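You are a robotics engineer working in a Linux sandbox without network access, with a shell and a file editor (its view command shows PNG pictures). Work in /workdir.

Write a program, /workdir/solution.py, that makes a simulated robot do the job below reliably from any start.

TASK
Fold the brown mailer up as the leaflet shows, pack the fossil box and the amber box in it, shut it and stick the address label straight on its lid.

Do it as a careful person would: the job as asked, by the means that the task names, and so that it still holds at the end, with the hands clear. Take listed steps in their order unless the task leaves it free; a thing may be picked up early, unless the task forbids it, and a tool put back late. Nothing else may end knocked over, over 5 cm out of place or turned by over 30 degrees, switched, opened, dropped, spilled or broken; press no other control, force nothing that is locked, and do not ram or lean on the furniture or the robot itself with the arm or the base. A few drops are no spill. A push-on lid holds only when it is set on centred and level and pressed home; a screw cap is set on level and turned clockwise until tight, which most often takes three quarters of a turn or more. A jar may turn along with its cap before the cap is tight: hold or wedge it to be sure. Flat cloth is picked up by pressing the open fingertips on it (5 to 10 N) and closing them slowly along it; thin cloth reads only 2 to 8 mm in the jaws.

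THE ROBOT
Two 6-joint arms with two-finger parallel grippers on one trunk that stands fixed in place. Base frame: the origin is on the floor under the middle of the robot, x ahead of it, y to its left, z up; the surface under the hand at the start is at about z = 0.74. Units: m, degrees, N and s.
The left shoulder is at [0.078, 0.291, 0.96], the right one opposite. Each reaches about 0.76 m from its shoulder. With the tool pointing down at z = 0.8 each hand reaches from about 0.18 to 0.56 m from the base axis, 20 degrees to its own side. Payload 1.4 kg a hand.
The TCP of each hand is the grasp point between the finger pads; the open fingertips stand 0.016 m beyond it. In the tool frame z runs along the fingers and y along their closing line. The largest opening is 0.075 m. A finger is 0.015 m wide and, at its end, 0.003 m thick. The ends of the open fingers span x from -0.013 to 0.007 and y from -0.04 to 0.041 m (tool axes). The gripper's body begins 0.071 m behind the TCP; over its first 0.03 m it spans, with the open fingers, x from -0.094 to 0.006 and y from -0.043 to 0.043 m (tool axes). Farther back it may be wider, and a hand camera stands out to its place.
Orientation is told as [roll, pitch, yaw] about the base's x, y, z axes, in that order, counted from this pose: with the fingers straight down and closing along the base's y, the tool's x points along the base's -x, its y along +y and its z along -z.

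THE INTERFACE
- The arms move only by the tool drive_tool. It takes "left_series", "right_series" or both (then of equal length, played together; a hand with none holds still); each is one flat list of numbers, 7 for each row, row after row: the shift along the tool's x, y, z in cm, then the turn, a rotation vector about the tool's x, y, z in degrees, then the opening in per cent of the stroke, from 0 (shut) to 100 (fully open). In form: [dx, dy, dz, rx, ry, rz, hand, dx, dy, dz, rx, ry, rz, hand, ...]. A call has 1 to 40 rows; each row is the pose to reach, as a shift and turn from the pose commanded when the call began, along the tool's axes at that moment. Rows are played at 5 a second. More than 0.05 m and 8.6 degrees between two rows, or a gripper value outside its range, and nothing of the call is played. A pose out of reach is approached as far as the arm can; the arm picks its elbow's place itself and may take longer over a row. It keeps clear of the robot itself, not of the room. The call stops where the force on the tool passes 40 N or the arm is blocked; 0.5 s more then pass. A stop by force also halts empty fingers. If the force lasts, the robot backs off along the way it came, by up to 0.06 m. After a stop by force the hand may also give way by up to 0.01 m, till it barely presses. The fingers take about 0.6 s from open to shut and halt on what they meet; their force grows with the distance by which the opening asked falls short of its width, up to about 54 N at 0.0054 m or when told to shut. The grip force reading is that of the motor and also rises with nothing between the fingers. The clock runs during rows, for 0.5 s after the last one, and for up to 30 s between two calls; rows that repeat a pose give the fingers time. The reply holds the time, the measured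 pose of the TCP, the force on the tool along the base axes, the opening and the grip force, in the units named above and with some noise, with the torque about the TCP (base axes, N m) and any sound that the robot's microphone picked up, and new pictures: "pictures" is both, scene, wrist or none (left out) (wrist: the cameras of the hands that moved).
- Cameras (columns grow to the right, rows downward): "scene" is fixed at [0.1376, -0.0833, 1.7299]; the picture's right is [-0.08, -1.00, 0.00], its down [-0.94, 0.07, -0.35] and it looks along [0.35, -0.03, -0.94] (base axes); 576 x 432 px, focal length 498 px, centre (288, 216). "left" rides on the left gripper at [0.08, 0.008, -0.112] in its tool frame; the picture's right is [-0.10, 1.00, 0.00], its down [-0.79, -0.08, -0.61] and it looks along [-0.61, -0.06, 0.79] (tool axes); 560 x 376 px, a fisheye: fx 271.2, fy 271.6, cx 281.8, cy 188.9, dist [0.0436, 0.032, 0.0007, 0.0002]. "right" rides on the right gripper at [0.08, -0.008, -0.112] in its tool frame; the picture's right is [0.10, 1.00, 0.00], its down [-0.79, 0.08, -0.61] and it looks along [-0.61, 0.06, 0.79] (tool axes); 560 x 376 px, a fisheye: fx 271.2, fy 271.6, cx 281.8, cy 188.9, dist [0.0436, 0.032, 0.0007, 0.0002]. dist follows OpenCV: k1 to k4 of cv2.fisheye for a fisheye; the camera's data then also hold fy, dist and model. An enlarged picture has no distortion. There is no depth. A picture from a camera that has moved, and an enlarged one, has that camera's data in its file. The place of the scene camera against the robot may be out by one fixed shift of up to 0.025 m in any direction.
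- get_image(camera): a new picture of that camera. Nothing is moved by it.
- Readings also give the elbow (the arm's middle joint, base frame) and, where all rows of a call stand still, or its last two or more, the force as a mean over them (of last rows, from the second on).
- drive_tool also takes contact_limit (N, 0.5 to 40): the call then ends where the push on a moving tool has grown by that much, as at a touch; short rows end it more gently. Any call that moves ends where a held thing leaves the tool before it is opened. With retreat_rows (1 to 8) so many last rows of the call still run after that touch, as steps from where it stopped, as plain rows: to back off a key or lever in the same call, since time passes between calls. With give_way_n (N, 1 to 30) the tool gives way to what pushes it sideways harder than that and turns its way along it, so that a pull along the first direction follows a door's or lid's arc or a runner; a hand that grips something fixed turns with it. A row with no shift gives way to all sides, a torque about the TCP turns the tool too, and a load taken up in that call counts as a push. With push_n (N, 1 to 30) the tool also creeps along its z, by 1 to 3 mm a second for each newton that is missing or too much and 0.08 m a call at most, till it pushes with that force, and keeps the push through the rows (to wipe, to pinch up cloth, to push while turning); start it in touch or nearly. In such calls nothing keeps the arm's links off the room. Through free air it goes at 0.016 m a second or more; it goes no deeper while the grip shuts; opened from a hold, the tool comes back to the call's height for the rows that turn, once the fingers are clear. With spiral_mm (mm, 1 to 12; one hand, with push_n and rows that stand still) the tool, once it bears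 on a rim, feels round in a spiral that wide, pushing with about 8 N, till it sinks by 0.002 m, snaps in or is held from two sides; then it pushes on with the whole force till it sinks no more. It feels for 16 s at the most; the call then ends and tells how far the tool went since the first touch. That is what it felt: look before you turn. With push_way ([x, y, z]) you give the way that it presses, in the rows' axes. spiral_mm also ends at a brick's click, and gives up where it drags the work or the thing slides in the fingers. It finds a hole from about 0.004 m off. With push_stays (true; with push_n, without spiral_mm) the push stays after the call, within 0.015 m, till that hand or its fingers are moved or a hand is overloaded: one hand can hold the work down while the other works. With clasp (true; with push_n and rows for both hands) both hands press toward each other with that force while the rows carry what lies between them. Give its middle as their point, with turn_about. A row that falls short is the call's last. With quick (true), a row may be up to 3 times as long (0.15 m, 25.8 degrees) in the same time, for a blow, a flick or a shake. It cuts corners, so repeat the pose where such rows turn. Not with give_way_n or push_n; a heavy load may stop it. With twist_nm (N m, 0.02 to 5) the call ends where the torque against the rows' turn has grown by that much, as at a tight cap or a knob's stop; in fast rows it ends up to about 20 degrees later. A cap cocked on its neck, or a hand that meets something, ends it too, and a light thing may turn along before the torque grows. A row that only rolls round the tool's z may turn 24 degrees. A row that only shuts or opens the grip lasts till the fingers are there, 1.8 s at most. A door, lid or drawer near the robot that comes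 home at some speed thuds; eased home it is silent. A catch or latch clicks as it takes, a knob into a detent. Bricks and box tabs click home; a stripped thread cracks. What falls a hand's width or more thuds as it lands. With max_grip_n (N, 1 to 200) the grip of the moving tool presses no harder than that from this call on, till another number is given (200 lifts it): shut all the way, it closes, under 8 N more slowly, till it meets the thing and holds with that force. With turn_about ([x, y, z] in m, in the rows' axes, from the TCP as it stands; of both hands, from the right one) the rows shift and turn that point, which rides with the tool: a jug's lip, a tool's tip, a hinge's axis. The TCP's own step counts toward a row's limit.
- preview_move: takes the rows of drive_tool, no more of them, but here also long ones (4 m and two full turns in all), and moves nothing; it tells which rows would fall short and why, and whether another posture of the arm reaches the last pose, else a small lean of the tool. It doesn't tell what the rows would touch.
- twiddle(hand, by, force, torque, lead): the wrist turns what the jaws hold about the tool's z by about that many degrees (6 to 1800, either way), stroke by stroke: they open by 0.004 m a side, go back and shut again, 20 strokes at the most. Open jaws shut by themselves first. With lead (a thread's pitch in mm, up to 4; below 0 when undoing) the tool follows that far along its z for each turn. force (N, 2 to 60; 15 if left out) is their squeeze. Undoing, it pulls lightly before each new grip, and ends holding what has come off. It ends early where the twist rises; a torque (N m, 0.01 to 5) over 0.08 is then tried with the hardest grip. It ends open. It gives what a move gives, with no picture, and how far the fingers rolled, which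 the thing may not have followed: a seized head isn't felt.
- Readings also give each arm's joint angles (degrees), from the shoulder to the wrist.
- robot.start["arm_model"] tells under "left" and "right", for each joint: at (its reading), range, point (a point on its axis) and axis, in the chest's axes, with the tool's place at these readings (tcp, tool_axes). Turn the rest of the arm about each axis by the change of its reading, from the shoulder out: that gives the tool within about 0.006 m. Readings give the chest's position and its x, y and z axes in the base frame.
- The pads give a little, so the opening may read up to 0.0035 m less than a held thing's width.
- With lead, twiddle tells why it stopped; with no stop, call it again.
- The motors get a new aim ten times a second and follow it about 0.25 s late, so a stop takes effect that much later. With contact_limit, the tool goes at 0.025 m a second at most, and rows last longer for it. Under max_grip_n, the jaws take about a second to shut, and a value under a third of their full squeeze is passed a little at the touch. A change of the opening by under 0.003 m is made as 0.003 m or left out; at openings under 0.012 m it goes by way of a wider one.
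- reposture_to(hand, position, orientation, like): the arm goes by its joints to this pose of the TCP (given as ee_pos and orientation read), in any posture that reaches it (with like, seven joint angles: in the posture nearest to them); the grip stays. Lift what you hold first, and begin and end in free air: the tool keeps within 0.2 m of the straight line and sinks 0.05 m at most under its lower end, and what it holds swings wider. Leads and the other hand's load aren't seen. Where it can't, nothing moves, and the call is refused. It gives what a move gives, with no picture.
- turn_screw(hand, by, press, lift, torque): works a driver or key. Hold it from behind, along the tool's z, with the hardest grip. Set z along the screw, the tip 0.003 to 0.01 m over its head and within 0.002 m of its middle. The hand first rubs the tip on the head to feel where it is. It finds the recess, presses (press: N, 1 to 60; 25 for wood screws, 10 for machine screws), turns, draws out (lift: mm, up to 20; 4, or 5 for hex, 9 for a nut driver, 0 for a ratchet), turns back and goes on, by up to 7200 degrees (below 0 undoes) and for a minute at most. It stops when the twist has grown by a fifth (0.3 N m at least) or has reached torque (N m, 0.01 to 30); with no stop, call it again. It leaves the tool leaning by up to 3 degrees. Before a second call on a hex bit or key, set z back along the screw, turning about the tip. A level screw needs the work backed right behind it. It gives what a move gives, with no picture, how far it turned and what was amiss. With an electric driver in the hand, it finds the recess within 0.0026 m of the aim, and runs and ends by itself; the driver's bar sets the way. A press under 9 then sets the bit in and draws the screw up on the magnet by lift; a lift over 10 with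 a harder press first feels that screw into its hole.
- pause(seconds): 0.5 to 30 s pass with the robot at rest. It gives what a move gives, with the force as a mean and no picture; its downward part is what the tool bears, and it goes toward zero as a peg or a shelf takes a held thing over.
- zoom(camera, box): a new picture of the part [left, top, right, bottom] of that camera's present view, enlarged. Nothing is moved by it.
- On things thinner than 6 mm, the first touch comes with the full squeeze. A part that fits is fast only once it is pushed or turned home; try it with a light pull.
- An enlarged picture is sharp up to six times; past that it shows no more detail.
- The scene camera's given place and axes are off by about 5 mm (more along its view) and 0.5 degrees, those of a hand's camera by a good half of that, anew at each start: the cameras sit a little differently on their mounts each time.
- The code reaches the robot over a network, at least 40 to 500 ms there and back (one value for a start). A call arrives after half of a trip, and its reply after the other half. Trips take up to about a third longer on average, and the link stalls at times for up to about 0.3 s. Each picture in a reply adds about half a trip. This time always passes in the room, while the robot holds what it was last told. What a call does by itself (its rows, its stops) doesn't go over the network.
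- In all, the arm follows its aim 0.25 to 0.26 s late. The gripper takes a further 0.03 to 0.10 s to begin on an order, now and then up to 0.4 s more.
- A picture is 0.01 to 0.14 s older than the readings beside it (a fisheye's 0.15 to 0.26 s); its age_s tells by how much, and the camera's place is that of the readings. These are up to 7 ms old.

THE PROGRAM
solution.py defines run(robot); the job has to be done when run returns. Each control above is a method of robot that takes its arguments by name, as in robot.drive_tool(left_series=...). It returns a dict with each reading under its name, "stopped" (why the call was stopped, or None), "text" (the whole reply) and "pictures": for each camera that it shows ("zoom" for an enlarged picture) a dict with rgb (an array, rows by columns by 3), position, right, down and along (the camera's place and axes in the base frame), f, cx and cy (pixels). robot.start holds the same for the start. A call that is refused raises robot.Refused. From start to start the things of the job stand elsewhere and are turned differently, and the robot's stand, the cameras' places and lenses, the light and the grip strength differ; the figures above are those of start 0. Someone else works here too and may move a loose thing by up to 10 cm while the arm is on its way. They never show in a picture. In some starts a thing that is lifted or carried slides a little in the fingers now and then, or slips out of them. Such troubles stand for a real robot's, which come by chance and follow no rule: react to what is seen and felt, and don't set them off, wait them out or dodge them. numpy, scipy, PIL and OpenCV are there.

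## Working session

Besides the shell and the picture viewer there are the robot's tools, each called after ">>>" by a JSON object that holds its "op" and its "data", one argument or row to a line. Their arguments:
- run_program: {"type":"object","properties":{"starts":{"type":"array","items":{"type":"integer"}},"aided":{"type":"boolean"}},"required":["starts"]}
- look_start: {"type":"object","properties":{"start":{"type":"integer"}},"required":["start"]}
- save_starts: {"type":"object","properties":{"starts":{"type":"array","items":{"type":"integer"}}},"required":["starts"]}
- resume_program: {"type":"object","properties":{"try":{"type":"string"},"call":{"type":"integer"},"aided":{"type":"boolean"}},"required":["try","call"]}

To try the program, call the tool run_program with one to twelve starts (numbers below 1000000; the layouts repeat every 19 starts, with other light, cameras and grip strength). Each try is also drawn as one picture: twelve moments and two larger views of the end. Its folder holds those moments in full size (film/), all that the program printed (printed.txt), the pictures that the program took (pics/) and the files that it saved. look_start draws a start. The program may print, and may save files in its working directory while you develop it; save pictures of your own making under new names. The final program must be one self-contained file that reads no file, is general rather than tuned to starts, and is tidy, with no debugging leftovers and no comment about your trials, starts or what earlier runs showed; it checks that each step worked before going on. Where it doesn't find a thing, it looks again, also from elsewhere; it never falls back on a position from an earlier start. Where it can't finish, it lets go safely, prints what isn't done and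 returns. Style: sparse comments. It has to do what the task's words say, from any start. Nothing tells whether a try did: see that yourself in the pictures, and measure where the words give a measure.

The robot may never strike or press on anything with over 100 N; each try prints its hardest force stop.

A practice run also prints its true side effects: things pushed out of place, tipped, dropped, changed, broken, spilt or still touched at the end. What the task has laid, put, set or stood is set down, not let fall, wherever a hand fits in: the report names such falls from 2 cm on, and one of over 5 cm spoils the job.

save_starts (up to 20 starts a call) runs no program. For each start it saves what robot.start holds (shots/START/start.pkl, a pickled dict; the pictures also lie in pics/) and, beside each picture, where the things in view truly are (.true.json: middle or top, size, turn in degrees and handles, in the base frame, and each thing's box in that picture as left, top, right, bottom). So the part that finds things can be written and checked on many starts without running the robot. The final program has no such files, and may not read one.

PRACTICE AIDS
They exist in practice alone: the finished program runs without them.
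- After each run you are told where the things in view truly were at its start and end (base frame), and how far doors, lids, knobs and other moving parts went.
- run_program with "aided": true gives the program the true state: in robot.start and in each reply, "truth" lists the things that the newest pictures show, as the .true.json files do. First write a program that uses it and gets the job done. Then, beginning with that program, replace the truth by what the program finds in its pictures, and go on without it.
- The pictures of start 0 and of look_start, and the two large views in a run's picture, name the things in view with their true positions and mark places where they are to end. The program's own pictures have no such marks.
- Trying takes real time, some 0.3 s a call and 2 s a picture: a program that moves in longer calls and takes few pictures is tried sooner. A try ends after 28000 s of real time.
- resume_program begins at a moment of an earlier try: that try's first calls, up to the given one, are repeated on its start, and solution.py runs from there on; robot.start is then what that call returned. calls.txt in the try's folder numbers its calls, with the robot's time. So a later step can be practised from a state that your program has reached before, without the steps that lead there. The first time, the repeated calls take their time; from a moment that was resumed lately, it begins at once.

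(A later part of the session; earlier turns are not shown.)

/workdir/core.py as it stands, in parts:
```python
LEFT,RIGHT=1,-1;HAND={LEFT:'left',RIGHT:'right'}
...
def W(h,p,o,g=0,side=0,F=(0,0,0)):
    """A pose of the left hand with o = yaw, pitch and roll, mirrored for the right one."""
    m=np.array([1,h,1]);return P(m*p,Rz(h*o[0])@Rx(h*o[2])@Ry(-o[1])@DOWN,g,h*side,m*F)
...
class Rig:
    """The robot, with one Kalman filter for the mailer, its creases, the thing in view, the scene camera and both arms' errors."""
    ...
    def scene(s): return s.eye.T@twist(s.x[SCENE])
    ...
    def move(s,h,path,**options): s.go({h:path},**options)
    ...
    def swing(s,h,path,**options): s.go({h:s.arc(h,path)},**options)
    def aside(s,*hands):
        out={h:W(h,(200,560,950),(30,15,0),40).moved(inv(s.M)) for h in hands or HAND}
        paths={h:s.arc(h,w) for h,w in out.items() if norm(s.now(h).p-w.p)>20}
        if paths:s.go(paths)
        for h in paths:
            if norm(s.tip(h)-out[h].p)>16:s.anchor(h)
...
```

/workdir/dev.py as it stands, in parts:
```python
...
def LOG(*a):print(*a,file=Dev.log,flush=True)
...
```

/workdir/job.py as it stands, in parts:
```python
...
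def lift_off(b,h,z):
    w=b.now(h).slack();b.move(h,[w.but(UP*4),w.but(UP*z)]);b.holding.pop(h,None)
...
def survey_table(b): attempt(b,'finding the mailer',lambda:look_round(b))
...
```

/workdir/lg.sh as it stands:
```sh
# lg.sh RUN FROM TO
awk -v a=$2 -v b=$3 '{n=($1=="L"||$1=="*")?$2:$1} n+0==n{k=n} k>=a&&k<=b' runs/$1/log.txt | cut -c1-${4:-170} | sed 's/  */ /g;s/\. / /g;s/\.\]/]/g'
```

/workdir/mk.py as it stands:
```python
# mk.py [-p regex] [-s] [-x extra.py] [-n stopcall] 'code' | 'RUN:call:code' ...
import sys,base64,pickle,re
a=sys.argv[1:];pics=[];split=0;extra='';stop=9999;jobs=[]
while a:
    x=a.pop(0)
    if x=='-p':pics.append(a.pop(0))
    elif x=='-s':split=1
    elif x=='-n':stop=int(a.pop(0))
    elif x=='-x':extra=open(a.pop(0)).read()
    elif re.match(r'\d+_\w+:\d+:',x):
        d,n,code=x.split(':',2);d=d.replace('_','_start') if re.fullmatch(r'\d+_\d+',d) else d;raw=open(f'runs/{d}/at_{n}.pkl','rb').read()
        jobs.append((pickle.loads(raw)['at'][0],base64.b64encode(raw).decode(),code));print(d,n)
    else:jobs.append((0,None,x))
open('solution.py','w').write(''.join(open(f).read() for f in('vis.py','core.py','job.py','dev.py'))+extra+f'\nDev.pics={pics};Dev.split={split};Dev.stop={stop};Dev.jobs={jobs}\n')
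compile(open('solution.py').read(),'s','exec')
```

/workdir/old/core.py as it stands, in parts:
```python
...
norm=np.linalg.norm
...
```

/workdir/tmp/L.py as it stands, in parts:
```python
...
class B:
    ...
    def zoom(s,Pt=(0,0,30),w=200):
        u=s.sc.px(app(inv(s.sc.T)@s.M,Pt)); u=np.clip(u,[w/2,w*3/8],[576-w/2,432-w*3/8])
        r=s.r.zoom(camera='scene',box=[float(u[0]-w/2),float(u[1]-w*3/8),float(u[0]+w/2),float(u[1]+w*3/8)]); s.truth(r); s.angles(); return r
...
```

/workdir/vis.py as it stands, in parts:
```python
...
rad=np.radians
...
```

```bash
cd /workdir; bash lg.sh 084_start0 465 600 200
```

```text
 465 shut<loud l [ 41 25 231] err [-0.2 -0.3 4.5] F [ 0.1 -0.4 -1.5] w 65.9 tuck=38 wingL=86 wingR=96
 L 466 left 92/0.53 [422 56 30] err [1.1 3.7 0.5] tip [ 0.9 -0.3 -1.1] tuck=36(38) wingL=89(86) wingR=97(96)
 467 shut<loud l [ 41 25 200] err [-1.2 0.1 -1.7] F [0.2 0.2 0.6] w 65.9 tuck=38 wingL=86 wingR=96
 468 shut<loud l [ 33 25 194] err [ 0 -0.2 0.9] F [ 0 -0.1 -0.3] w 65.9 tuck=39 wingL=86 wingR=96
 469 shut<loud l [ 2 25 182] err [-0.5 0.2 0.7] F [-0.8 -0.1 -1.6] w 65.9 tuck=49 lid=12 wingL=86 wingR=96
 470 shut<loud l [ -2 25 174] err [0.7 0.3 0.4] F [-0.1 -0.1 -3.3] w 65.9 tuck=64 lid=12 wingL=86 wingR=96
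 471 shut<loud l [ -3 25 164] err [1.8 0.4 4.1] F [ 0.6 -0.7 -6.2] w 63.0 tuck=75 lid=11 wingL=86 wingR=96
 472 shut<loud l [ -1 25 153] err [0.7 1 4.8] F [ 0.5 -0.9 -6.4] w 60.2 tuck=93 lid=12 wingL=86 wingR=96
 473 shut<loud l [ 3 25 144] err [2.4 0.7 4.3] F [ 0.4 -0.8 -6.5] w 54.7 tuck=115 lid=11 wingL=86 wingR=96
 474 shut<loud l [ 23 25 135] err [-1.8 1.4 0.1] F [-0.5 -0.3 -4.7] w 37.1 tuck=125 lid=9 wingL=86 wingR=96
 L 475 left 126/0.41 [422 54 30] err [ 4.1 3.5 -0.3] tip [2.9 2.3 2.1] lid=19(9) tuck=123(125) wingL=89(86) wingR=97(96)
 476 shut<loud l [ 7 25 126] err [0.2 2.9 1.2] F [-0 -0.8 -5.1] w 37.1 tuck=127 lid=22 wingL=86 wingR=96
 477 shut<loud l [ -6 25 114] err [-0.5 2.5 1.9] F [ 0.4 -1 -4.9] w 37.1 tuck=127 lid=35 wingL=87 wingR=96
 478 shut<loud l [-17 25 99] err [-1.4 2.6 2.2] F [ 1.3 -1.5 -5.3] w 37.1 tuck=127 lid=49 wingL=88 wingR=96
 479 shut<loud l [-23 25 81] err [-3 2.5 -1.5] F [ 1.3 -0.9 -3.6] w 37.1 tuck=125 lid=67 wingL=88 wingR=96
 L 480 left 188/0.46 [420 53 30] err [ 1.1 2.3 -0.2] tip [ 1.6 0.4 -0.6] lid=69(67) tuck=122(125) wingL=89(88) wingR=97(96)
 481 shut<loud l [-7 25 91] err [-0.4 2.4 -2.1] F [-0 -0.1 -4 ] w 47.0 tuck=105 lid=68 wingL=88 wingR=96
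 482 shut<loud l [-8 25 88] err [ 3.7 2.3 -0.3] F [-0.8 -0.2 -4.2] w 60.2 tuck=104 lid=68 wingL=88 wingR=96
 483 shut<loud l [-12 25 77] err [ 1.4 3 -1.8] F [-0.6 -0.1 -4.3] w 63.0 tuck=98 lid=81 wingL=89 wingR=96
 484 shut<loud l [-13 25 65] err [ 3 3.4 -0.5] F [-0.5 -0.5 -6.1] w 66.2 lid=91 tuck=88 wingL=89 wingR=96
 485 shut<loud l [-13 25 65] err [ 2.5 3.5 -0.7] F [ -0.5 -0.5 -14.1] w 66.2 lid=91 tuck=88 wingL=89 wingR=96
 L 489 scene 183/0.46 [415 53 31] err [-0.6 2.2 -0.4] lid=95 tuck=88 wingL=89 wingR=97
* 489 shutting the lid ok [415 53 31] lid=95 tuck=88 wingL=89 wingR=97
* STAGE 9 call 489 t 1307.6 label_lid
 L 491 scene 148/0.95 address label [ 472 -362 35] err [ 0.5 4.5 -0.1] 
 492 take_label<loud r [-205 -389 123] err [-0.2 0.9 -0.8] F [-0.1 -0.1 0.2] w 60.2
 L 493 right 72/0.89 address label [ 471 -364 35] err [-0.3 3.1 -0.1] tip [1.4 1.8 0.2] 
 494 take_label<loud r [-206 -390 67] err [ 0.4 -0.6 0.3] F [-0.2 0.1 0 ] w 60.2
 L 495 right 76/0.89 address label [ 470 -364 35] err [-0.7 2.9 -0.1] tip [0.4 0.4 0.2] 
 496 take_label<loud r [-191 -389 68] err [-0.2 0.8 -1.2] F [-0.3 -0.1 0.4] w 60.2
 L 497 right 70/0.75 address label [ 470 -364 35] err [-1.2 2.8 -0.1] tip [-0.2 -0.5 -0.1] 
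 498 take_label<loud r [-188 -389 80] err [1.5 0.6 0.6] F [-1 -0.1 0.2] w 0.0
 499 take_label<loud r [-183 -388 176] err [-0.1 0.8 -1.2] F [-0.2 -0.1 0.3] w 0.0
 500 press_down<hold_lid l [ 32 68 101] err [-1 0.1 -1.4] F [0.1 0.7 0.8] w 0.0
 L 501 left 166/0.48 [417 52 31] err - tip [-0.8 0.4 1.8] wingL=92(89)
 502 press_down<hold_lid l [32 68 78] err [-2 -0 0.7] F [ 0.3 -0.2 -0.4] w 0.0
 503 press_down<hold_lid l [32 68 63] err [-2.2 -0.1 2.7] F [ 0.4 -1.3 -1.7] w 0.0
 505 press_down<hold_lid l [32 68 61] err [-1.8 0.1 3.8] F [ 0.4 -2 -14.5] w 0.0
 506 lay_label<loud r [ -0 -20 166] err [0.5 0.9 0.2] F [-0.4 -0.2 0.3] w 0.0
 L 507 right 105/0.43 [416 52 30] err - tip [-0.7 -0.4 -1.9] wingL=92(89)
 508 lay_label<loud r [ -0 -20 118] err [-0.9 0.3 -0.6] F [ 0.3 0 -0.2] w 0.0
 L 509 right 123/0.46 [416 52 30] err - tip [-1 -3.1 4.3] wingL=92(89)
 510 lay_label<loud r [-17 -20 69] err [ 2.3 -0.5 3.1] F [ 0.3 0.3 -0.7] w 0.0
 511 lay_label<loud r [-17 -20 69] err [-0 -0.2 0.7] F [ 0.7 0.2 -0.6] w 12.5
 512 lay_label<loud r [-57 -20 94] err [-16.1 -1.1 -14.3] F [-1.1 0.1 0.7] w 12.5
 L 517 scene 162/0.40 [415 53 30] err - 
 L 518 scene 119/0.75 address label [431 38 31] err [-3.2 1.8 -0 ] 
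* 518 sticking the label on ok [415 53 30] 
 519 smooth_label<loud r [ 28 -20 111] err [1.1 0.7 1.6] F [-0 -0.1 -0.3] w 40.0
 L 520 right 146/0.44 [414 52 30] err - tip [-1.3 0.4 -3.5] wingL=92(89) wingR=92(96)
 521 smooth_label<loud r [ 28 -20 69] err [0.8 1.1 2.4] F [ 0.2 -0.1 -0.6] w 40.0
 522 smooth_label<loud r [ 28 -20 61] err [1.1 1.4 4.2] F [ 0.4 -0.1 -6.2] w 40.0
 523 lift_off<smooth_label r [ 28 -20 81] err [-2.1 -0.6 -4.6] F [-0.2 0 1.2] w 40.0
 524 smooth_label<loud r [ 3 -20 69] err [ 0.7 -2.3 -1.9] F [-0.4 0.3 0.7] w 40.0
 525 smooth_label<loud r [ 3 -20 61] err [ 1.8 -1.7 3.3] F [ 0.2 0.3 -6 ] w 40.0
 526 lift_off<smooth_label r [ 3 -20 81] err [-0.9 -2.4 -2.8] F [-0.2 0.3 0.8] w 40.0
 527 smooth_label<loud r [-22 -20 69] err [ 0.1 -1.2 -0.7] F [-0.1 0.2 0.3] w 40.0
 528 smooth_label<loud r [-22 -20 61] err [ 0.2 -0.7 1.9] F [ 0.3 0.2 -5.8] w 40.0
 529 lift_off<smooth_label r [-22 -20 81] err [-0.8 -1.3 -2.2] F [-0.2 0.1 0.7] w 40.0
* 530 pressing the label down ok [414 52 30] wingL=92(89) wingR=92(96)
* ALL DONE 530 1408.3
* truth 
```

```bash
cd /workdir; ls runs/084_start0/pics | tail -8; python3 - <<'E'
import cv2,glob,numpy as np
P='/workdir/runs/084_start0/'
f=sorted(glob.glob(P+'pics/*zoom.png'))[-1];a=cv2.imread(f);g=sorted(glob.glob(P+'pics/*right.png'))[-1];b=cv2.imread(g);c=cv2.imread(sorted(glob.glob(P+'pics/*scene.png'))[-1])[130:330,120:386]
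print(a.shape,b.shape)
H=400;cv2.imwrite('/workdir/tmp/a.png',np.hstack([cv2.resize(i,(int(i.shape[1]*H/i.shape[0]),H),interpolation=cv2.INTER_CUBIC) for i in(a,b,c)]))
E
```

```text
572_zoom.json
572_zoom.png
573_zoom.json
573_zoom.png
575_right.json
575_right.png
586_scene.json
586_scene.png
(432, 576, 3) (376, 560, 3)
```

View /workdir/tmp/a.png

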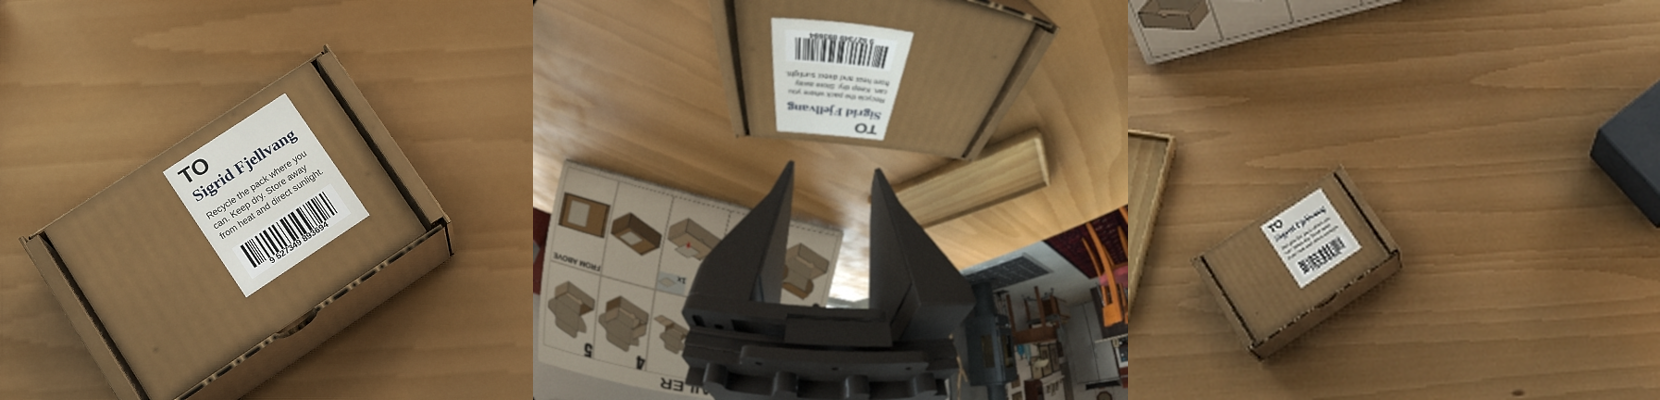

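```bash
cd /workdir && cat > tmp/x2.py <<'E'
_gw=Rig.go
E
python3 mk.py -p '^shut' '082_0:459:rest(b,8)' '082_14:434:rest(b,8)' '082_16:429:rest(b,8)'
```

```text
082_start0 459
082_start14 434
082_start16 429
```

>>> {"op": "resume_program", "data": {
  "try": "082_start14",
  "call": 434,
  "aided": true
}}

```text
start 14: the program ran to its end; ended at 1228 s after 61 calls; force stops 0; side effects: none; picture: runs/085_start14/film.png
truly, at the start (base frame, m): brown mailer middle [0.35, -0.08, 0.741], turned -81.0 degrees; fossil box middle [0.437, 0.269, 0.753], turned -97.0 degrees; brown mailer inside top [0.354, -0.08, 0.743], turned -81.0 degrees; amber box middle [0.341, 0.281, 0.753], turned -97.0 degrees; address label middle [0.481, -0.313, 0.815], turned -114.0 degrees; brown mailer front wall middle [0.268, -0.093, 0.741], turned to 0.0 degrees (shut 90.0, open 0.0); brown mailer right front ear middle [0.286, -0.198, 0.741], turned to -0.0 degrees (shut 90.0, open 0.0); brown mailer right outer wall middle [0.368, -0.194, 0.741], turned to -0.0 degrees (shut 90.0, open 0.0); brown mailer right wall top middle [0.373, -0.227, 0.741], turned to 0.0 degrees (shut 90.0, open 0.0); brown mailer left inner wall middle [0.321, 0.098, 0.741], turned to 0.0 degrees (shut 90.0, open 0.0); brown mailer left wall top middle [0.327, 0.066, 0.741], turned to 0.0 degrees (shut 90.0, open 0.0); brown mailer back wall middle [0.433, -0.067, 0.741], turned to -0.0 degrees (shut 90.0, open 0.0); brown mailer right inner wall middle [0.378, -0.259, 0.741], turned to 0.0 degrees (shut 90.0, open 0.0); brown mailer right back ear middle [0.448, -0.172, 0.741], turned to 0.0 degrees (shut 90.0, open 0.0); brown mailer left front ear middle [0.252,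 0.012, 0.741], turned to -0.0 degrees (shut 90.0, open 0.0); brown mailer left outer wall middle [0.332, 0.034, 0.741], turned to -0.0 degrees (shut 90.0, open 0.0)
truly, at the end (base frame, m): address label middle [0.429, 0.035, 0.8], turned -61.0 degrees; swap tray middle [0.389, 0.275, 0.746], turned -97.0 degrees
truly, parts that move: brown mailer front wall turns from 90 (shut) to 0 (open) degrees: 0 at the start, 0 to 94.6 on the way, 89.3 at the end; brown mailer right front ear turns from 90 (shut) to 0 (open) degrees: -0 at the start, -0 to 147.4 on the way, 89.5 at the end; brown mailer right outer wall turns from 90 (shut) to 0 (open) degrees: -0 at the start, -0 to 90.4 on the way, 89.6 at the end; brown mailer right wall top turns from 90 (shut) to 0 (open) degrees: 0 at the start, -0.3 to 99.3 on the way, 80.7 at the end; brown mailer left inner wall turns from 90 (shut) to 0 (open) degrees: 0 at the start, -4.7 to 112.3 on the way, 98.5 at the end; brown mailer left wall top turns from 90 (shut) to 0 (open) degrees: 0 at the start, 0 to 99 on the way, 80.7 at the end; brown mailer back wall turns from 90 (shut) to 0 (open) degrees: -0 at the start, -0 to 146 on the way, 91 at the end; brown mailer right inner wall turns from 90 (shut) to 0 (open) degrees: 0 at the start, -4.3 to 111.9 on the way, 98.5 at the end
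```

>>> {"op": "resume_program", "data": {
  "try": "082_start16",
  "call": 429,
  "aided": true
}}

```text
start 16: the program ran to its end; ended at 1389 s after 61 calls; force stops 0; side effects: none; picture: runs/086_start16/film.png
truly, at the start (base frame, m): brown mailer middle [0.285, -0.122, 0.741], turned -100.0 degrees; fossil box middle [0.41, 0.236, 0.753], turned 73.0 degrees; brown mailer inside top [0.289, -0.122, 0.743], turned -100.0 degrees; amber box middle [0.502, 0.208, 0.753], turned 73.0 degrees; address label middle [0.399, -0.413, 0.815], turned -62.0 degrees; brown mailer right back ear middle [0.347, -0.241, 0.741], turned to 0.0 degrees (shut 90.0, open 0.0); brown mailer right outer wall middle [0.265, -0.236, 0.741], turned to -0.0 degrees (shut 90.0, open 0.0); brown mailer right wall top middle [0.259, -0.268, 0.741], turned to 0.0 degrees (shut 90.0, open 0.0); brown mailer right inner wall middle [0.254, -0.3, 0.741], turned to 0.0 degrees (shut 90.0, open 0.0); brown mailer back wall middle [0.367, -0.136, 0.741], turned to -0.0 degrees (shut 90.0, open 0.0); brown mailer right lid wing middle [0.432, -0.245, 0.741], turned to 0.0 degrees (shut 90.0, open 0.0); brown mailer left inner wall middle [0.316, 0.056, 0.741], turned to 0.0 degrees (shut 90.0, open 0.0); brown mailer left wall top middle [0.311, 0.024, 0.741], turned to 0.0 degrees (shut 90.0, open 0.0); brown mailer right front ear middle [0.186, -0.212, 0.741], turned to -0.0 degrees (shut 90.0, open 0.0); brown mailer left front ear middle [0.223, -0.003, 0.741], turned to -0.0 degrees (shut 90.0, open 0.0); brown mailer left outer wall middle [0.305, -0.008, 0.741], turned to -0.0 degrees (shut 90.0, open 0.0)
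truly, at the end (base frame, m): brown mailer middle [0.396, 0.02, 0.741], turned -59.0 degrees; address label middle [0.414, 0.002, 0.8], turned -59.0 degrees; label feeder middle [0.44, -0.391, 0.777], turned -62.0 degrees
truly, parts that move: brown mailer right back ear turns from 90 (shut) to 0 (open) degrees: 0 at the start, -24.3 to 153.1 on the way, 89.5 at the end; brown mailer right outer wall turns from 90 (shut) to 0 (open) degrees: -0 at the start, -0 to 90.4 on the way, 89.6 at the end; brown mailer right wall top turns from 90 (shut) to 0 (open) degrees: 0 at the start, -0.2 to 99.2 on the way, 80.6 at the end; brown mailer right inner wall turns from 90 (shut) to 0 (open) degrees: 0 at the start, -2.2 to 113.1 on the way, 98.6 at the end; brown mailer back wall turns from 90 (shut) to 0 (open) degrees: -0 at the start, -0 to 146.5 on the way, 91.1 at the end; brown mailer right lid wing turns from 90 (shut) to 0 (open) degrees: 0 at the start, -2.9 to 149.2 on the way, 89 at the end; brown mailer left inner wall turns from 90 (shut) to 0 (open) degrees: 0 at the start, -5.2 to 114.1 on the way, 98.5 at the end; brown mailer left wall top turns from 90 (shut) to 0 (open) degrees: 0 at the start, 0 to 93 on the way, 80.7 at the end
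```

```bash
cd /workdir; bash lg.sh 085_start14 440 600 200 | grep -v -E "smooth|lift_off|press_down"; bash lg.sh 086_start16 435 600 200| grep -v -E "smooth|lift_off|press_down"
```

```text
 440 shut<loud l [ 45 25 231] err [ 1.4 -0.2 1.5] F [-0.2 -0.1 -0.5] w 65.7 tuck=42 wingL=88 wingR=92
 L 441 left 113/0.66 [420 55 30] err [0.8 5.5 0.6] tip [ 0.8 -0.8 -0.4] tuck=40(42) wingL=88(88) wingR=93(92)
 442 shut<loud l [ 44 25 200] err [0.6 0.2 1.5] F [-0.1 -0.2 -0.5] w 65.7 tuck=42 wingL=88 wingR=92
 443 shut<loud l [ 6 25 146] err [-2.2 1.3 3.4] F [ 0.9 -0.6 -6 ] w 56.2 tuck=109 lid=13 wingL=88 wingR=92
 444 shut<loud l [ 26 25 136] err [-5.2 0.9 1.3] F [-0.1 -0.1 -4.9] w 38.5 tuck=116 lid=11 wingL=88 wingR=92
 L 445 left 109/0.34 [420 53 30] err [0.6 4.2 0.6] tip [1.6 4.1 3.1] lid=20(11) tuck=112(116) wingL=88(88) wingR=93(92)
 446 shut<loud l [-23 25 81] err [-2.5 1.6 -3.3] F [ 0.2 0.1 -1.8] w 38.9 tuck=119 lid=69 wingL=88 wingR=92
 L 447 left 177/0.44 [419 53 30] err [-1 3 0.8] tip [-1.9 0.4 -1.6] lid=72(69) tuck=115(119) wingL=88(88) wingR=93(92)
 448 shut<loud l [-13 25 65] err [ 2.3 3.7 -2.1] F [-0.6 -0.2 -5.3] w 67.0 lid=91 tuck=88 wingL=89 wingR=92
 449 shut<loud l [-13 25 65] err [ 1.4 3.4 -2.5] F [ -0.4 -0.1 -13.1] w 67.0 lid=91 tuck=88 wingL=89 wingR=92
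 L 453 scene 167/0.42 [416 55 30] err [-0.1 4.2 1.3] lid=93 tuck=88 wingL=88 wingR=93
* 453 shutting the lid ok [416 55 30] lid=93 tuck=88 wingL=88 wingR=93
* STAGE 9 call 453 t 1136.4 label_lid
 L 455 scene 138/0.96 address label [ 487 -305 -23] err [6.3 8 0.9] 
 456 take_label<loud r [-145 -314 123] err [-0.9 0.3 -1.8] F [-0.4 0.3 0.6] w 60.4
 L 457 right 50/0.63 address label [ 485 -306 -23] err [4.5 6.8 0.9] tip [2.6 1.8 0.6] 
 458 take_label<loud r [-147 -314 67] err [-0.9 0.9 0.1] F [ 1.7 -1.2 -1.6] w 60.4
 L 459 right 37/0.45 address label [ 485 -306 -23] err [4.3 7 0.9] tip [ 0.2 -0.4 0.4] 
 460 take_label<loud r [-138 -327 68] err [-1.7 0.4 -2.5] F [-0.2 0.2 0.5] w 60.4
 L 461 right 50/0.56 address label [ 485 -306 -23] err [3.7 7.4 0.8] tip [ 0.4 0.2 -0.1] 
 462 take_label<loud r [-136 -329 80] err [ 1.7 -2.5 4.4] F [-0.1 0.4 -0.4] w 0.3
 463 take_label<loud r [-133 -333 176] err [0 0.7 1.8] F [ 2.2 -1.7 -1.7] w 0.3
 L 465 left 205/0.56 [415 55 30] err - tip [0.8 0.1 0.8] wingL=92(89)
 470 lay_label<loud r [ -0 -20 166] err [-0.4 1.2 0 ] F [ 0.1 -0.2 -0 ] w 0.3
 L 471 right 129/0.54 [415 55 30] err - tip [-2.1 2.4 0.8] wingL=92(89)
 472 lay_label<loud r [ -0 -20 118] err [1.7 1.9 3.1] F [ 0 -0.2 -0.4] w 0.3
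 L 473 right 135/0.49 [415 55 30] err - tip [-1.1 -1.8 1.2] wingL=92(89)
 474 lay_label<loud r [-17 -20 69] err [ 2 -1 1] F [-0.9 -0 0.6] w 0.3
 475 lay_label<loud r [-17 -20 69] err [-1.9 0.3 -2.5] F [-0.3 -0.2 0.6] w 13.5
 476 lay_label<loud r [-57 -20 94] err [-17.3 -3 -15.8] F [-1.1 0.4 0.8] w 13.5
 L 481 scene 164/0.43 [415 56 30] err - 
 L 482 scene 144/1.00 address label [428 40 30] err [-1.2 4.7 0.5] 
* 482 sticking the label on ok [415 56 30] 
 L 484 right 176/0.53 [416 55 30] err - tip [0.1 2 3.1] wingL=92(89)
* 494 pressing the label down ok [416 55 30] wingL=92(89)
* ALL DONE 494 1227.6
* truth 
 435 shut<loud l [ 44 25 231] err [-0.4 -0.1 4.6] F [ 0 -0.4 -1.4] w 66.2 tuck=41 wingL=87 wingR=89
 L 436 left 106/0.62 [411 17 29] err [10.9 -2.1 -0.6] tip [ 1.3 -2.3 -0.2] tuck=39(41) wingL=88(87) wingR=91(89)
 437 shut<loud l [ 44 25 200] err [-0.3 -0.6 1.5] F [ 0.1 -0 -0.4] w 66.2 tuck=41 wingL=87 wingR=89
 438 shut<loud l [ 5 25 146] err [ 1.1 -1.3 4.9] F [ 0.6 -0.4 -6.3] w 55.1 tuck=112 lid=11 wingL=87 wingR=89
 439 shut<loud l [ 26 25 136] err [-4.1 -0.5 4.1] F [-0.3 -0.2 -5.7] w 39.2 tuck=114 lid=11 wingL=87 wingR=89
 L 440 left 118/0.37 [411 15 29] err [11.1 -3.6 -0.5] tip [-0.4 2.7 0.6] lid=16(11) tuck=110(114) wingL=87(87) wingR=91(89)
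 441 shut<loud l [-23 25 81] err [-0.7 1.1 1.4] F [ 0.9 -0.9 -3.9] w 38.9 tuck=124 lid=63 wingL=88 wingR=89
 L 442 left 187/0.47 [410 14 30] err [10.8 -4 -1.2] tip [ 1 0.7 -1.2] lid=66(63) tuck=120(124) wingL=87(88) wingR=91(89)
 443 shut<loud l [-13 25 65] err [4.4 1.7 0.8] F [-0.9 -0.4 -6.2] w 64.4 lid=89 tuck=91 wingL=89 wingR=89
 444 shut<loud l [-13 25 65] err [ 4 3.6 -1.4] F [ -1 -0.3 -13.4] w 64.4 lid=91 tuck=88 wingL=89 wingR=89
 L 448 scene 194/0.50 [409 14 30] err [12.7 -5.2 -0.7] lid=97 tuck=88 wingL=87 wingR=91
* 448 shutting the lid ok [409 14 30] lid=97 tuck=88 wingL=87 wingR=91
* STAGE 9 call 448 t 1283.4 label_lid
 L 450 scene 130/0.95 address label [ 404 -413 28] err [ 5.2 -0 -0.5] 
 451 take_label<loud r [-262 -364 121] err [ 0.4 -2.6 0.6] F [-0.2 0.4 0 ] w 59.8
 L 452 right 78/0.95 address label [ 402 -415 28] err [ 3.4 -2.3 -0.4] tip [1.7 1.6 0.7] 
 453 take_label<loud r [-265 -365 65] err [-0.7 -0.4 -0.3] F [ 0.3 0 -0.1] w 59.8
 L 454 right 71/0.82 address label [ 402 -416 28] err [ 2.9 -2.9 -0.4] tip [0.6 0 0.8] 
 455 take_label<loud r [-249 -366 66] err [ 0.2 0 -0.2] F [-0.2 0 0.2] w 59.8
 L 456 right 74/0.77 address label [ 402 -416 28] err [ 2.9 -3.1 -0.4] tip [-0.4 -0.4 0.1] 
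 457 take_label<loud r [-243 -367 82] err [ 0.7 2.6 -0.1] F [-0.4 -0.4 0.2] w 0.0
 458 take_label<loud r [-238 -367 177] err [ 0.6 1.8 -0.5] F [-0.5 -0.3 0.3] w 0.0
 L 460 left 200/0.49 [410 14 30] err - tip [-0.9 -0.9 2.9] 
 465 lay_label<loud r [ -0 -20 166] err [2.9 0.7 3.4] F [-0.5 -0.2 -0.1] w 0.4
 L 466 right 102/0.42 [410 14 30] err - tip [-0.2 0.3 1.5] 
 467 lay_label<loud r [ -0 -20 118] err [-1.3 0.4 -1.2] F [ 0.2 -0 -0 ] w 0.4
 L 468 right 118/0.47 [409 14 30] err - tip [-0.1 -4.5 1.4] 
 469 lay_label<loud r [-17 -20 69] err [ 1.1 -0.5 1 ] F [-0.1 0.1 -0.1] w 0.4
 470 lay_label<loud r [-17 -20 69] err [-2.4 -1 -2.5] F [0.4 0.2 0.1] w 12.6
 471 lay_label<loud r [-57 -20 94] err [-17 -1.1 -14.5] F [-0.7 0.2 0.4] w 12.6
 L 476 scene 177/0.47 [408 14 30] err [12.4 -6 -0.9] 
 L 477 scene 132/0.94 address label [422 -2 30] err [ 7.4 -4.1 -1.4] 
* 477 sticking the label on ok [408 14 30] 
 L 479 right 158/0.49 [406 13 30] err [10.3 -6.6 -1 ] tip [ 1 -1.8 -3.4] wingR=92(89)
* 489 pressing the label down ok [406 13 30] wingR=92(89)
* ALL DONE 489 1388.8
* truth 
```

```bash
cd /workdir; for s in 1 4 6 10; do echo == $s; n=$(grep "STAGE 3" runs/082_start$s/log.txt | awk '{print $5}'); bash lg.sh 082_start$s $n 999 190 | grep -v "^ L" | grep -E "plan|press_down|TEXT|TROUBLE" | head -9; done; for s in 0 14 16 3 9 17; do echo == $s; n=$(grep "STAGE 3" runs/082_start$s/log.txt | awk '{print $5}'); bash lg.sh 082_start$s $n 999 190 | grep -E "press_down<raise_front|raising the front" | tail -2; done
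```

```text
== 1
 plan raise_front {'h': 1} [408.8 79.9 -33.7] 33 [450 80 -18] [-10.8 34.1] 0.4
 plan raise_front {'h': -1} [408.8 79.9 -33.7] 32 [450 40 18] [-30 31.7] 0.5
 plan raise_front {'h': 1} [408.8 79.9 -33.7] 33 [450 80 -18] [-10.8 34.1] 0.4
 172 press_down<raise_front r [ -3 -50 43] err [-0.3 1.6 0.8] F [ 0.1 -0.3 0.1] w 40.3
 174 press_down<raise_front r [ -3 -50 20] err [-0.5 -0.1 -0.5] F [ 0 -0.1 0.2] w 40.3
 175 press_down<raise_front r [ -3 -50 5] err [0.3 1.4 3.4] F [ 0.3 0.7 -1.4] w 40.3
 TEXT ['stopped in row 5 (right hand): the arm was blocked (hand on something outside); the commanded pose is now the measured one']
* TROUBLE 180 raising the front wall : stopped in row 5 (right hand): the arm was blocked (hand on something outside); the commanded pose is now the measured one ['<lambda>', 'raise_front', 
 186 press_down<raise_front r [ -3 -50 43] err [-0 1.1 1.3] F [ 0.1 0 -0.3] w 40.3
== 4
 plan raise_front {'h': 1} [334.1 57.9 -16.6] 34 [438 60 -6] [-25.7 35.8] 0.3
 plan raise_front {'h': -1} [334.1 57.9 -16.6] 33 [450 40 18] [-30 36] 0.3
 plan raise_front {'h': 1} [334.1 57.9 -16.6] 34 [450 60 0] [-25.7 36 ] 0.3
 238 press_down<raise_front r [ -3 -50 43] err [-3.9 -1.5 0.7] F [ 0.8 0.8 -1.1] w 42.7
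 240 press_down<raise_front r [ -3 -50 20] err [-2.4 -0.5 0.6] F [ 0.5 0.4 -0.7] w 42.7
 241 press_down<raise_front r [ -3 -50 5] err [-0.9 0.4 3.2] F [ 0.6 0.7 -1.5] w 42.5
 TEXT ['stopped in row 5 (right hand): the arm was blocked (hand on something outside); the commanded pose is now the measured one']
* TROUBLE 246 raising the front wall : stopped in row 5 (right hand): the arm was blocked (hand on something outside); the commanded pose is now the measured one ['<lambda>', 'raise_front', 
 252 press_down<raise_front r [ -3 -50 43] err [ 0.2 -0.6 1.6] F [ 0.2 0.5 -0.7] w 42.7
== 6
 plan raise_front {'h': 1} [337.2 59.4 -19.9] 27 [450 100 -12] [-23.3 26.5] 0.7
 plan raise_front {'h': -1} [337.2 59.4 -19.9] 20 [438 60 18] [-30 22.6] 0.4
 plan raise_front {'h': 1} [337.2 59.4 -19.9] 27 [450 100 -12] [-23.3 26.5] 0.4
 145 press_down<raise_front r [ -3 -50 43] err [-1.1 2.5 3.6] F [ 0.4 0.3 -1.1] w 40.2
 147 press_down<raise_front r [ -3 -50 20] err [-1.1 1.3 3.1] F [ 0.5 0.7 -1.4] w 40.2
 148 press_down<raise_front r [ -3 -50 5] err [-0.5 1.5 3.7] F [ 0.5 0.8 -1.7] w 40.2
 TEXT ['stopped in row 5 (right hand): the arm was blocked (hand on something outside); the commanded pose is now the measured one']
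* TROUBLE 153 raising the front wall : stopped in row 5 (right hand): the arm was blocked (hand on something outside); the commanded pose is now the measured one ['<lambda>', 'raise_front', 
 159 press_down<raise_front r [ -3 -50 43] err [-0.7 0.7 2.9] F [ 0.4 0.7 -1.3] w 40.2
== 10
 plan raise_front {'h': 1} [407.2 143.4 -36.9] 17 [438 120 -18] [-30 25] 0.4
 plan raise_front {'h': -1} [407.2 143.4 -36.9] 9 [ 426 -140 6] [-30 17.6] 0.4
 plan raise_front {'h': 1} [407.2 143.4 -36.9] 17 [438 120 -18] [-30 25] 0.3
 136 press_down<raise_front r [ -3 -50 43] err [-0.6 -0.8 -2 ] F [-0.1 -0.3 0.7] w 42.7
 138 press_down<raise_front r [ -3 -50 20] err [ 0.8 -1 -1.1] F [-0.2 -0 0.3] w 42.7
 139 press_down<raise_front r [ -3 -50 5] err [ 1.7 -0 3.6] F [ 0.1 1.2 -1.7] w 42.7
 TEXT ['stopped in row 5 (right hand): the arm was blocked (hand on something outside); the commanded pose is now the measured one']
* TROUBLE 144 raising the front wall : stopped in row 5 (right hand): the arm was blocked (hand on something outside); the commanded pose is now the measured one ['<lambda>', 'raise_front', 
 150 press_down<raise_front r [ -3 -50 43] err [-2.7 -2.8 -2.8] F [0.3 0.3 0.2] w 42.7
== 0
 166 press_down<raise_front l [-3 50 3] err [ 0.8 -0.2 4.4] F [ -2.4 -1.3 -22.5] w 42.9
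* 183 raising the front wall ok [429 -21 8] back=81(78) lid=-4(0) earBL=-9 earBR=-10(-9)
== 14
 143 press_down<raise_front l [-3 50 3] err [-1 -1 2.9] F [ -2.4 -0.6 -21.6] w 42.6
* 167 raising the front wall ok [428 -20 8] back=81(79) earBL=-9 earBR=-10(-10)
== 16
 142 press_down<raise_front l [-3 50 3] err [0.9 3.7 1.6] F [ -2.7 -1.9 -22.2] w 42.8
* 159 raising the front wall ok [428 -60 13] back=85(83) earBL=-9 earBR=-10(-11)
== 3
 126 press_down<raise_front l [-3 50 3] err [-2.9 -2.5 2.6] F [ -2.3 -0.2 -21.2] w 42.8
* 151 raising the front wall ok [441 -18 14] back=83(80) earBL=-9 earBR=-9(-10)
== 9
 192 press_down<raise_front r [ -3 -50 3] err [-4 -0.1 2.5] F [ -2.1 1.1 -21.9] w 42.6
* 209 raising the front wall ok [426 101 -14] back=82(80) earBL=-5(-6) earBR=-7
== 17
 154 press_down<raise_front l [-3 50 3] err [-0.4 1.9 4.8] F [ -2.2 -1.3 -22.8] w 43.0
* 171 raising the front wall ok [420 39 -10] back=80(77) lid=-3(0) earBL=-9 earBR=-9(-8)
```

```bash
cd /workdir && sed -n 174,181p runs/082_start1/calls.txt | cut -c1-900; echo; sed -n 165,168p runs/082_start0/calls.txt | cut -c1-900; grep -h "stopped" runs/081_start15/log.txt | head; sed -n 1,60p runs/081_start15/log.txt | cut -c1-150
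```

```text
174 437.1 s drive_tool
175 438.3 s drive_tool
176 439.5 s drive_tool
177 440.7 s drive_tool
178 442.7 s drive_tool
179 443.5 s reposture_to
180 444.3 s reposture_to
181 446.1 s drive_tool

165 442.1 s drive_tool
166 443.6 s drive_tool
167 450.9 s drive_tool
168 451.1 s get_image
   TEXT ['stopped in row 3 (left hand): the force on the tool passed its limit at 41 N (the readings are from after the stop); the commanded pose is now the measured one']
* T stopped in row 3 (left hand): the force on the tool passed its limit at 41 N (the readings are from after the stop); the commanded pose is now the measured one
   TEXT ['stopped in row 2 (left hand): the force on the tool passed its limit at 40 N (the readings are from after the stop); the commanded pose is now the measured one']
* T stopped in row 2 (left hand): the force on the tool passed its limit at 40 N (the readings are from after the stop); the commanded pose is now the measured one
 L 3 scene  281/0.89  [349. -10.   9.] err [-10.1   4.6  -0. ] 
   4 look_round<loud l [ -4. 140. 110.] err [-0.7  1.1 -1.5] F [-0.  -0.1  0.9] w 74.9
   4 look_round<loud r [  -4. -140.  110.] err [-1.3  0.7 -0.8] F [ 0.1 -0.2  0.3] w 74.6
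 L 6 left  127/0.69  [363. -16.   9.] err [ 4.2 -0.6 -0.2] tip [-11.4   4.5   3.3] 
 L 8 right  140/0.72  [361. -17.   9.] err [ 1.7 -2.3 -0.2] tip [-2.2 -7.1  0.7] 
   9 look_round<loud l [ 56. 150.  70.] err [-1.3  0.7 -1.9] F [-0.1  0.3  0.9] w 74.9
   9 look_round<loud r [  56. -150.   70.] err [2.9 1.2 0.4] F [-0.4 -0.3  0.3] w 74.6
 L 10 left  102/0.62  [360. -18.   9.] err [ 1.1 -2.9 -0.2] tip [ 0.2 -1.3  0.5] 
 L 11 right  131/0.82  [357. -17.   9.] err [-2.1 -1.7 -0.5] tip [1.7 2.5 2.5] 
* 11 finding the mailer ok [357. -17.   9.] 
   12 errs<exp l [ -0. 140. 110.] err [ 0.1  0.4 -1.4] F [-0.1 -0.   0.8] w 30.2
   13 errs<exp l [ 40. 100.  60.] err [-1.1 -0.1  1.2] F [ 0.2 -0.  -0.6] w 30.2
   14 errs<exp l [ -0. 140. 110.] err [1.6 0.  0.2] F [-0.2 -0.1 -0. ] w 30.2
   15 errs<exp r [   0. -140.  110.] err [-2.  -0.6 -1.9] F [0.1 0.1 0.9] w 30.2
   16 errs<exp r [  40. -100.   60.] err [-1.1  0.5 -0.9] F [ 0.1 -0.1  0.3] w 30.2
   17 errs<exp r [   0. -140.  110.] err [-1.4 -0.2 -2. ] F [0.1 0.  1. ] w 30.2
every row is in reach
* resync 1 0.8999999999999986 moved [-0.2 -0.5  0.2] clock: 42.5 | left_ee_pos: [0.3401, 0.1262, 0.8654] | left_orientation: [2.6, -4.2, -34.1] | left
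   20 errs<exp l [ -0. 140. 110.] err [1.9 0.5 1. ] F [-0.3 -0.2 -0.5] w 30.2
   21 errs<exp l [ 40. 100.  60.] err [0.8 0.9 0.2] F [-0.1 -0.2 -0.1] w 30.2
   22 errs<exp l [ -0. 140. 110.] err [ 1.6  2.4 -0.8] F [-0.4 -0.5  0.5] w 30.2
* resync -1 0.8000000000000043 moved [-0.1  0.4  0.4] clock: 52.7 | left_ee_pos: [0.3401, 0.1284, 0.8648] | left_orientation: [2.6, -4.3, -34.2] | lef
   24 errs<exp r [   0. -140.  110.] err [-2.  -1.8 -1.3] F [0.1 0.3 0.6] w 30.2
   25 errs<exp r [  40. -100.   60.] err [-1.2  0.3 -1.3] F [ 0.1 -0.1  0.5] w 30.2
   26 errs<exp r [   0. -140.  110.] err [-1.4 -1.   0.6] F [ 0.2  0.2 -0.4] w 30.2
   28 press_down<exp r [ -15. -150.   43.] err [-0.1  0.8  0.6] F [ 0.  -0.1 -0.2] w 29.6
 L 29 right  132/0.71  [357. -16.   9.] err [-2.1 -0.9 -0.4] tip [ 0.9  0.4 -0.6] 
   30 press_down<exp r [ -15. -150.   20.] err [-1.2  1.2  0.9] F [ 0.2 -0.2 -0.3] w 29.6
   31 press_down<exp r [ -15. -150.    5.] err [-2.4  1.8  3.6] F [ 0.4  0.2 -1.7] w 29.6
   32 press_down<exp r [ -15. -150.    3.] err [-2.8  1.8  4.6] F [  0.5   0.5 -17.3] w 28.8
   33 exp<<module> l [-3. 50. 33.] err [-2.8 -0.1 -1.8] F [0.2 0.8 1.2] w 43.2
   34 exp<<module> l [-3. 50.  3.] err [-2.6 -0.4  5.9] F [ 1.5 -3.  -5.9] w 43.0
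   35 exp<<module> l [-3. 50.  3.] err [-2.5 -2.4  6.8] F [  1.5  -2.6 -19.7] w 43.0
* F 14 [ 73.7 -43.9   5.4] 86.0 15.4 [-0.1  5.7  2.7  6.4  4.4 -0.1]
   36 exp<<module> l [-3. 50.  3.] err [-3.6 -0.9  5.6] F [  1.6  -2.7 -21.6] w 43.0
* F 16 [ 79.9 -48.4   4.5] 93.0 17.1 [ 0.   6.1  2.8  7.4  5.1 -0.1]
   37 exp<<module> l [-3. 50.  3.] err [-4.9 -0.6  4.3] F [  1.5  -2.2 -22.7] w 43.0
* F 18 [ 86.8 -52.9   2.8] 102.0 18.7 [-0.1  6.5  3.1  8.2  5.7  0. ]
   38 exp<<module> l [-3. 50.  3.] err [-5.   0.5  3.1] F [  1.4  -2.1 -24.1] w 43.0
* F 20 [ 93.1 -58.3   1. ] 110.0 20.5 [0.  6.8 3.4 9.3 6.2 0.1]
   39 exp<<module> l [-3. 50.  3.] err [-5.1 -0.3  3. ] F [  1.4  -1.7 -25.6] w 43.0
* F 22 [101.3 -64.3  -1.7] 120.0 22.5 [-0.   7.3  3.7 10.4  6.8  0.1]
   40 exp<<module> l [-3. 50.  3.] err [-5.4 -0.7  3.2] F [  1.4  -1.6 -27.6] w 43.0
* F 24 [109.3 -70.1  -3.6] 130.0 24.3 [-0.1  7.8  4.2 11.1  7.4  0.2]
   41 exp<<module> l [-3. 50.  3.] err [-4.8 -0.8  3.6] F [  1.4  -1.8 -29.9] w 43.0
* F 26 [116.8 -76.6  -6.1] 140.0 26.4 [-0.   8.4  4.5 12.3  7.9  0.2]
   42 exp<<module> l [-3. 50.  3.] err [-4.9 -1.4  3.9] F [  1.4  -1.7 -31.9] w 43.0
* F 28 [124.5 -82.6  -9.1] 150.0 28.5 [-0.1  8.9  4.8 13.4  8.5  0.2]
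   43 exp<<module> l [-3. 50.  3.] err [-5.2 -2.   4. ] F [  1.5  -1.4 -33.7] w 43.0
* F 30 [131.9 -88.4 -12.5] 159.0 30.5 [-0.2  9.5  5.1 14.5  9.   0.2]
   44 exp<<module> l [-3. 50.  3.] err [-4.5 -1.9  4.2] F [  1.4  -1.6 -35.8] w 43.0
* F 32 [138.7 -94.9 -15.8] 169.0 32.5 [-0.1 10.   5.4 15.6  9.6  0.3]
   TEXT ['stopped in row 3 (left hand): the force on the tool passed its limit at 41 N (the readings are from after the stop); the commanded pose is n
* T stopped in row 3 (left hand): the force on the tool passed its limit at 41 N (the readings are from after the stop); the commanded pose is now the
   46 exp<<module> l [-8. 46. 80.] err [-8.8  4.3 -9.5] F [0.4 1.9 4.3] w 43.2
   47 errs<exp l [  0. 140. 110.] err [-5.4  6.6 -5.8] F [ 0.4 -0.8  3.2] w 30.2
   48 errs<exp l [ 40. 100.  60.] err [-6.6  7.8 -9.7] F [ 0.4 -0.7  4.2] w 30.2
   49 errs<exp l [  0. 140. 110.] err [-5.7  5.2 -6.1] F [ 0.5 -0.5  3.4] w 30.2
* resync 1 0.7999999999999972 moved [-0.3 -0.7  0.2] clock: 115.5 | left_ee_pos: [0.3324, 0.1287, 0.8599] | left_orientation: [3.8, -1.2, -33.7] | lef
   51 errs<exp l [  0. 140. 110.] err [2.6 2.3 0.1] F [-0.5 -0.5 -0. ] w 30.2
```

```bash
cd /workdir && cat > tmp/x1.py <<'E'
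def exp(b):
    survey_table(b);b.aside();M0=b.x[:3].copy();b.x[:3]=450,80,rad(-18);h=RIGHT
    at=lambda z,F=(0,0,0):W(h,[-3,50,3+z],(-90,38,0),42,0,F)
    dt=b.r.drive_tool
    class R2:
        def __getattr__(s,k):return getattr(r0,k)
        def drive_tool(s,**a):
            v=np.array(a.get('right_series',[0]*7)).reshape(-1,7);out=r0.drive_tool(**a)
            if loud:LOG('*  call rows',len(v),'shift',norm(v[:,:3],axis=1)*10,'rot',norm(v[:,3:6],axis=1),'force',out['right_force'],out['stopped'])
            return out
    r0=b.r;b.r=R2();loud=0
    for name,Fs in(('one',[20]),('fives',[5,10,15,20]),('twos',[2,4,6,8,10,12,14,16,18,20]),('jump',[6,20])):
        loud=0;b.swing(h,at(40));b.move(h,at(17));b.move(h,at(2),step=6);loud=1;LOG('*',name)
        try:
            for F in Fs:b.move(h,at(0,[-3*F/20,0,-F]))
        except Trouble as t:LOG('* T',t)
        loud=0;lift_off(b,h,60)
E
python3 mk.py -x tmp/x1.py 'exp(b)'
```

```text
(no output)
```

>>> {"op": "run_program", "data": {
  "starts": [1],
  "aided": true
}}

```text
start 1: the program ran to its end; ended at 93 s after 56 calls; force stops 0; side effects: none; picture: runs/087_start1/film.png
truly, at the start (base frame, m): brown mailer middle [0.402, 0.004, 0.741], turned -125.0 degrees; fossil box middle [0.434, 0.348, 0.753], turned 109.0 degrees; brown mailer inside top [0.405, 0.002, 0.743], turned -125.0 degrees; amber box middle [0.525, 0.379, 0.753], turned 109.0 degrees; address label middle [0.468, -0.306, 0.815], turned -56.0 degrees; label feeder middle [0.506, -0.281, 0.777], turned -56.0 degrees; brown mailer right inner wall middle [0.298, -0.143, 0.741], turned to 0.0 degrees (shut 90.0, open 0.0); brown mailer right wall top middle [0.317, -0.117, 0.741], turned to 0.0 degrees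 (shut 90.0, open 0.0); swap tray middle [0.48, 0.363, 0.746], turned 109.0 degrees; brown mailer right back ear middle [0.408, -0.13, 0.741], turned to 0.0 degrees (shut 90.0, open 0.0); brown mailer right lid wing middle [0.482, -0.17, 0.741], turned to 0.0 degrees (shut 90.0, open 0.0); brown mailer right outer wall middle [0.336, -0.09, 0.741], turned to -0.0 degrees (shut 90.0, open 0.0); yellow t-shirt middle [0.656, -0.475, 0.785], its own corners (two of the hem, then the upper outer ends) [[0.654, -0.538, 0.747], [0.651, -0.486, 0.746], [0.752, -0.419, 0.746], [0.573, -0.524, 0.746]], the middle of its top edge [0.68, -0.422, 0.761], 16% lying open; washing trug middle [0.66, -0.477, 0.775], turned -90.0 degrees; brown mailer right front ear middle [0.274, -0.035, 0.741], turned to -0.0 degrees (shut 90.0, open 0.0)
truly, at the end (base frame, m): brown mailer middle [0.406, 0.011, 0.742], turned -125.0 degrees; fossil box middle [0.434, 0.348, 0.753], turned 109.0 degrees; brown mailer inside top [0.41, 0.009, 0.743], turned -125.0 degrees; amber box middle [0.525, 0.379, 0.753], turned 109.0 degrees; address label middle [0.468, -0.306, 0.815], turned -56.0 degrees; brown mailer back wall middle [0.475, -0.038, 0.742], turned to -0.0 degrees (shut 90.0, open 0.0); brown mailer left outer wall middle [0.473, 0.105, 0.742], turned to 0.0 degrees (shut 90.0, open 0.0); brown mailer left back ear middle [0.535, 0.05, 0.742], turned to 0.0 degrees (shut 90.0, open 0.0); brown mailer front wall middle [0.339, 0.059, 0.742], turned to 0.0 degrees (shut 90.0, open 0.0); brown mailer left wall top middle [0.492, 0.132, 0.742], turned to -0.0 degrees (shut 90.0, open 0.0); brown mailer left front ear middle [0.401, 0.145, 0.742], turned to 0.0 degrees (shut 90.0, open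 0.0); brown mailer right outer wall middle [0.339, -0.083, 0.742], turned to 0.0 degrees (shut 90.0, open 0.0); brown mailer left inner wall middle [0.511, 0.158, 0.742], turned to -0.0 degrees (shut 90.0, open 0.0); brown mailer lid middle [0.541, -0.085, 0.742], turned to 0.0 degrees (shut 90.0, open 0.0); brown mailer right back ear middle [0.412, -0.123, 0.742], turned to 0.0 degrees (shut 90.0, open 0.0); brown mailer left lid wing middle [0.597, -0.007, 0.742], turned to 0.0 degrees (shut 90.0, open 0.0)
truly, parts that move: brown mailer right inner wall turns from 90 (shut) to 0 (open) degrees: 0 at the start, 0 to 0 on the way, 0 at the end; brown mailer right wall top turns from 90 (shut) to 0 (open) degrees: 0 at the start, 0 to 0 on the way, 0 at the end; brown mailer right back ear turns from 90 (shut) to 0 (open) degrees: 0 at the start, 0 to 0 on the way, 0 at the end; brown mailer right lid wing turns from 90 (shut) to 0 (open) degrees: 0 at the start, 0 to 0 on the way, 0 at the end; brown mailer right outer wall turns from 90 (shut) to 0 (open) degrees: -0 at the start, -0 to -0 on the way, 0 at the end; brown mailer right front ear turns from 90 (shut) to 0 (open) degrees: -0 at the start, -0 to -0 on the way, -0 at the end; brown mailer left front ear turns from 90 (shut) to 0 (open) degrees: -0 at the start, -0 to -0 on the way, 0 at the end; brown mailer left wall top turns from 90 (shut) to 0 (open) degrees: 0 at the start, 0 to 0 on the way, -0 at the end
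```

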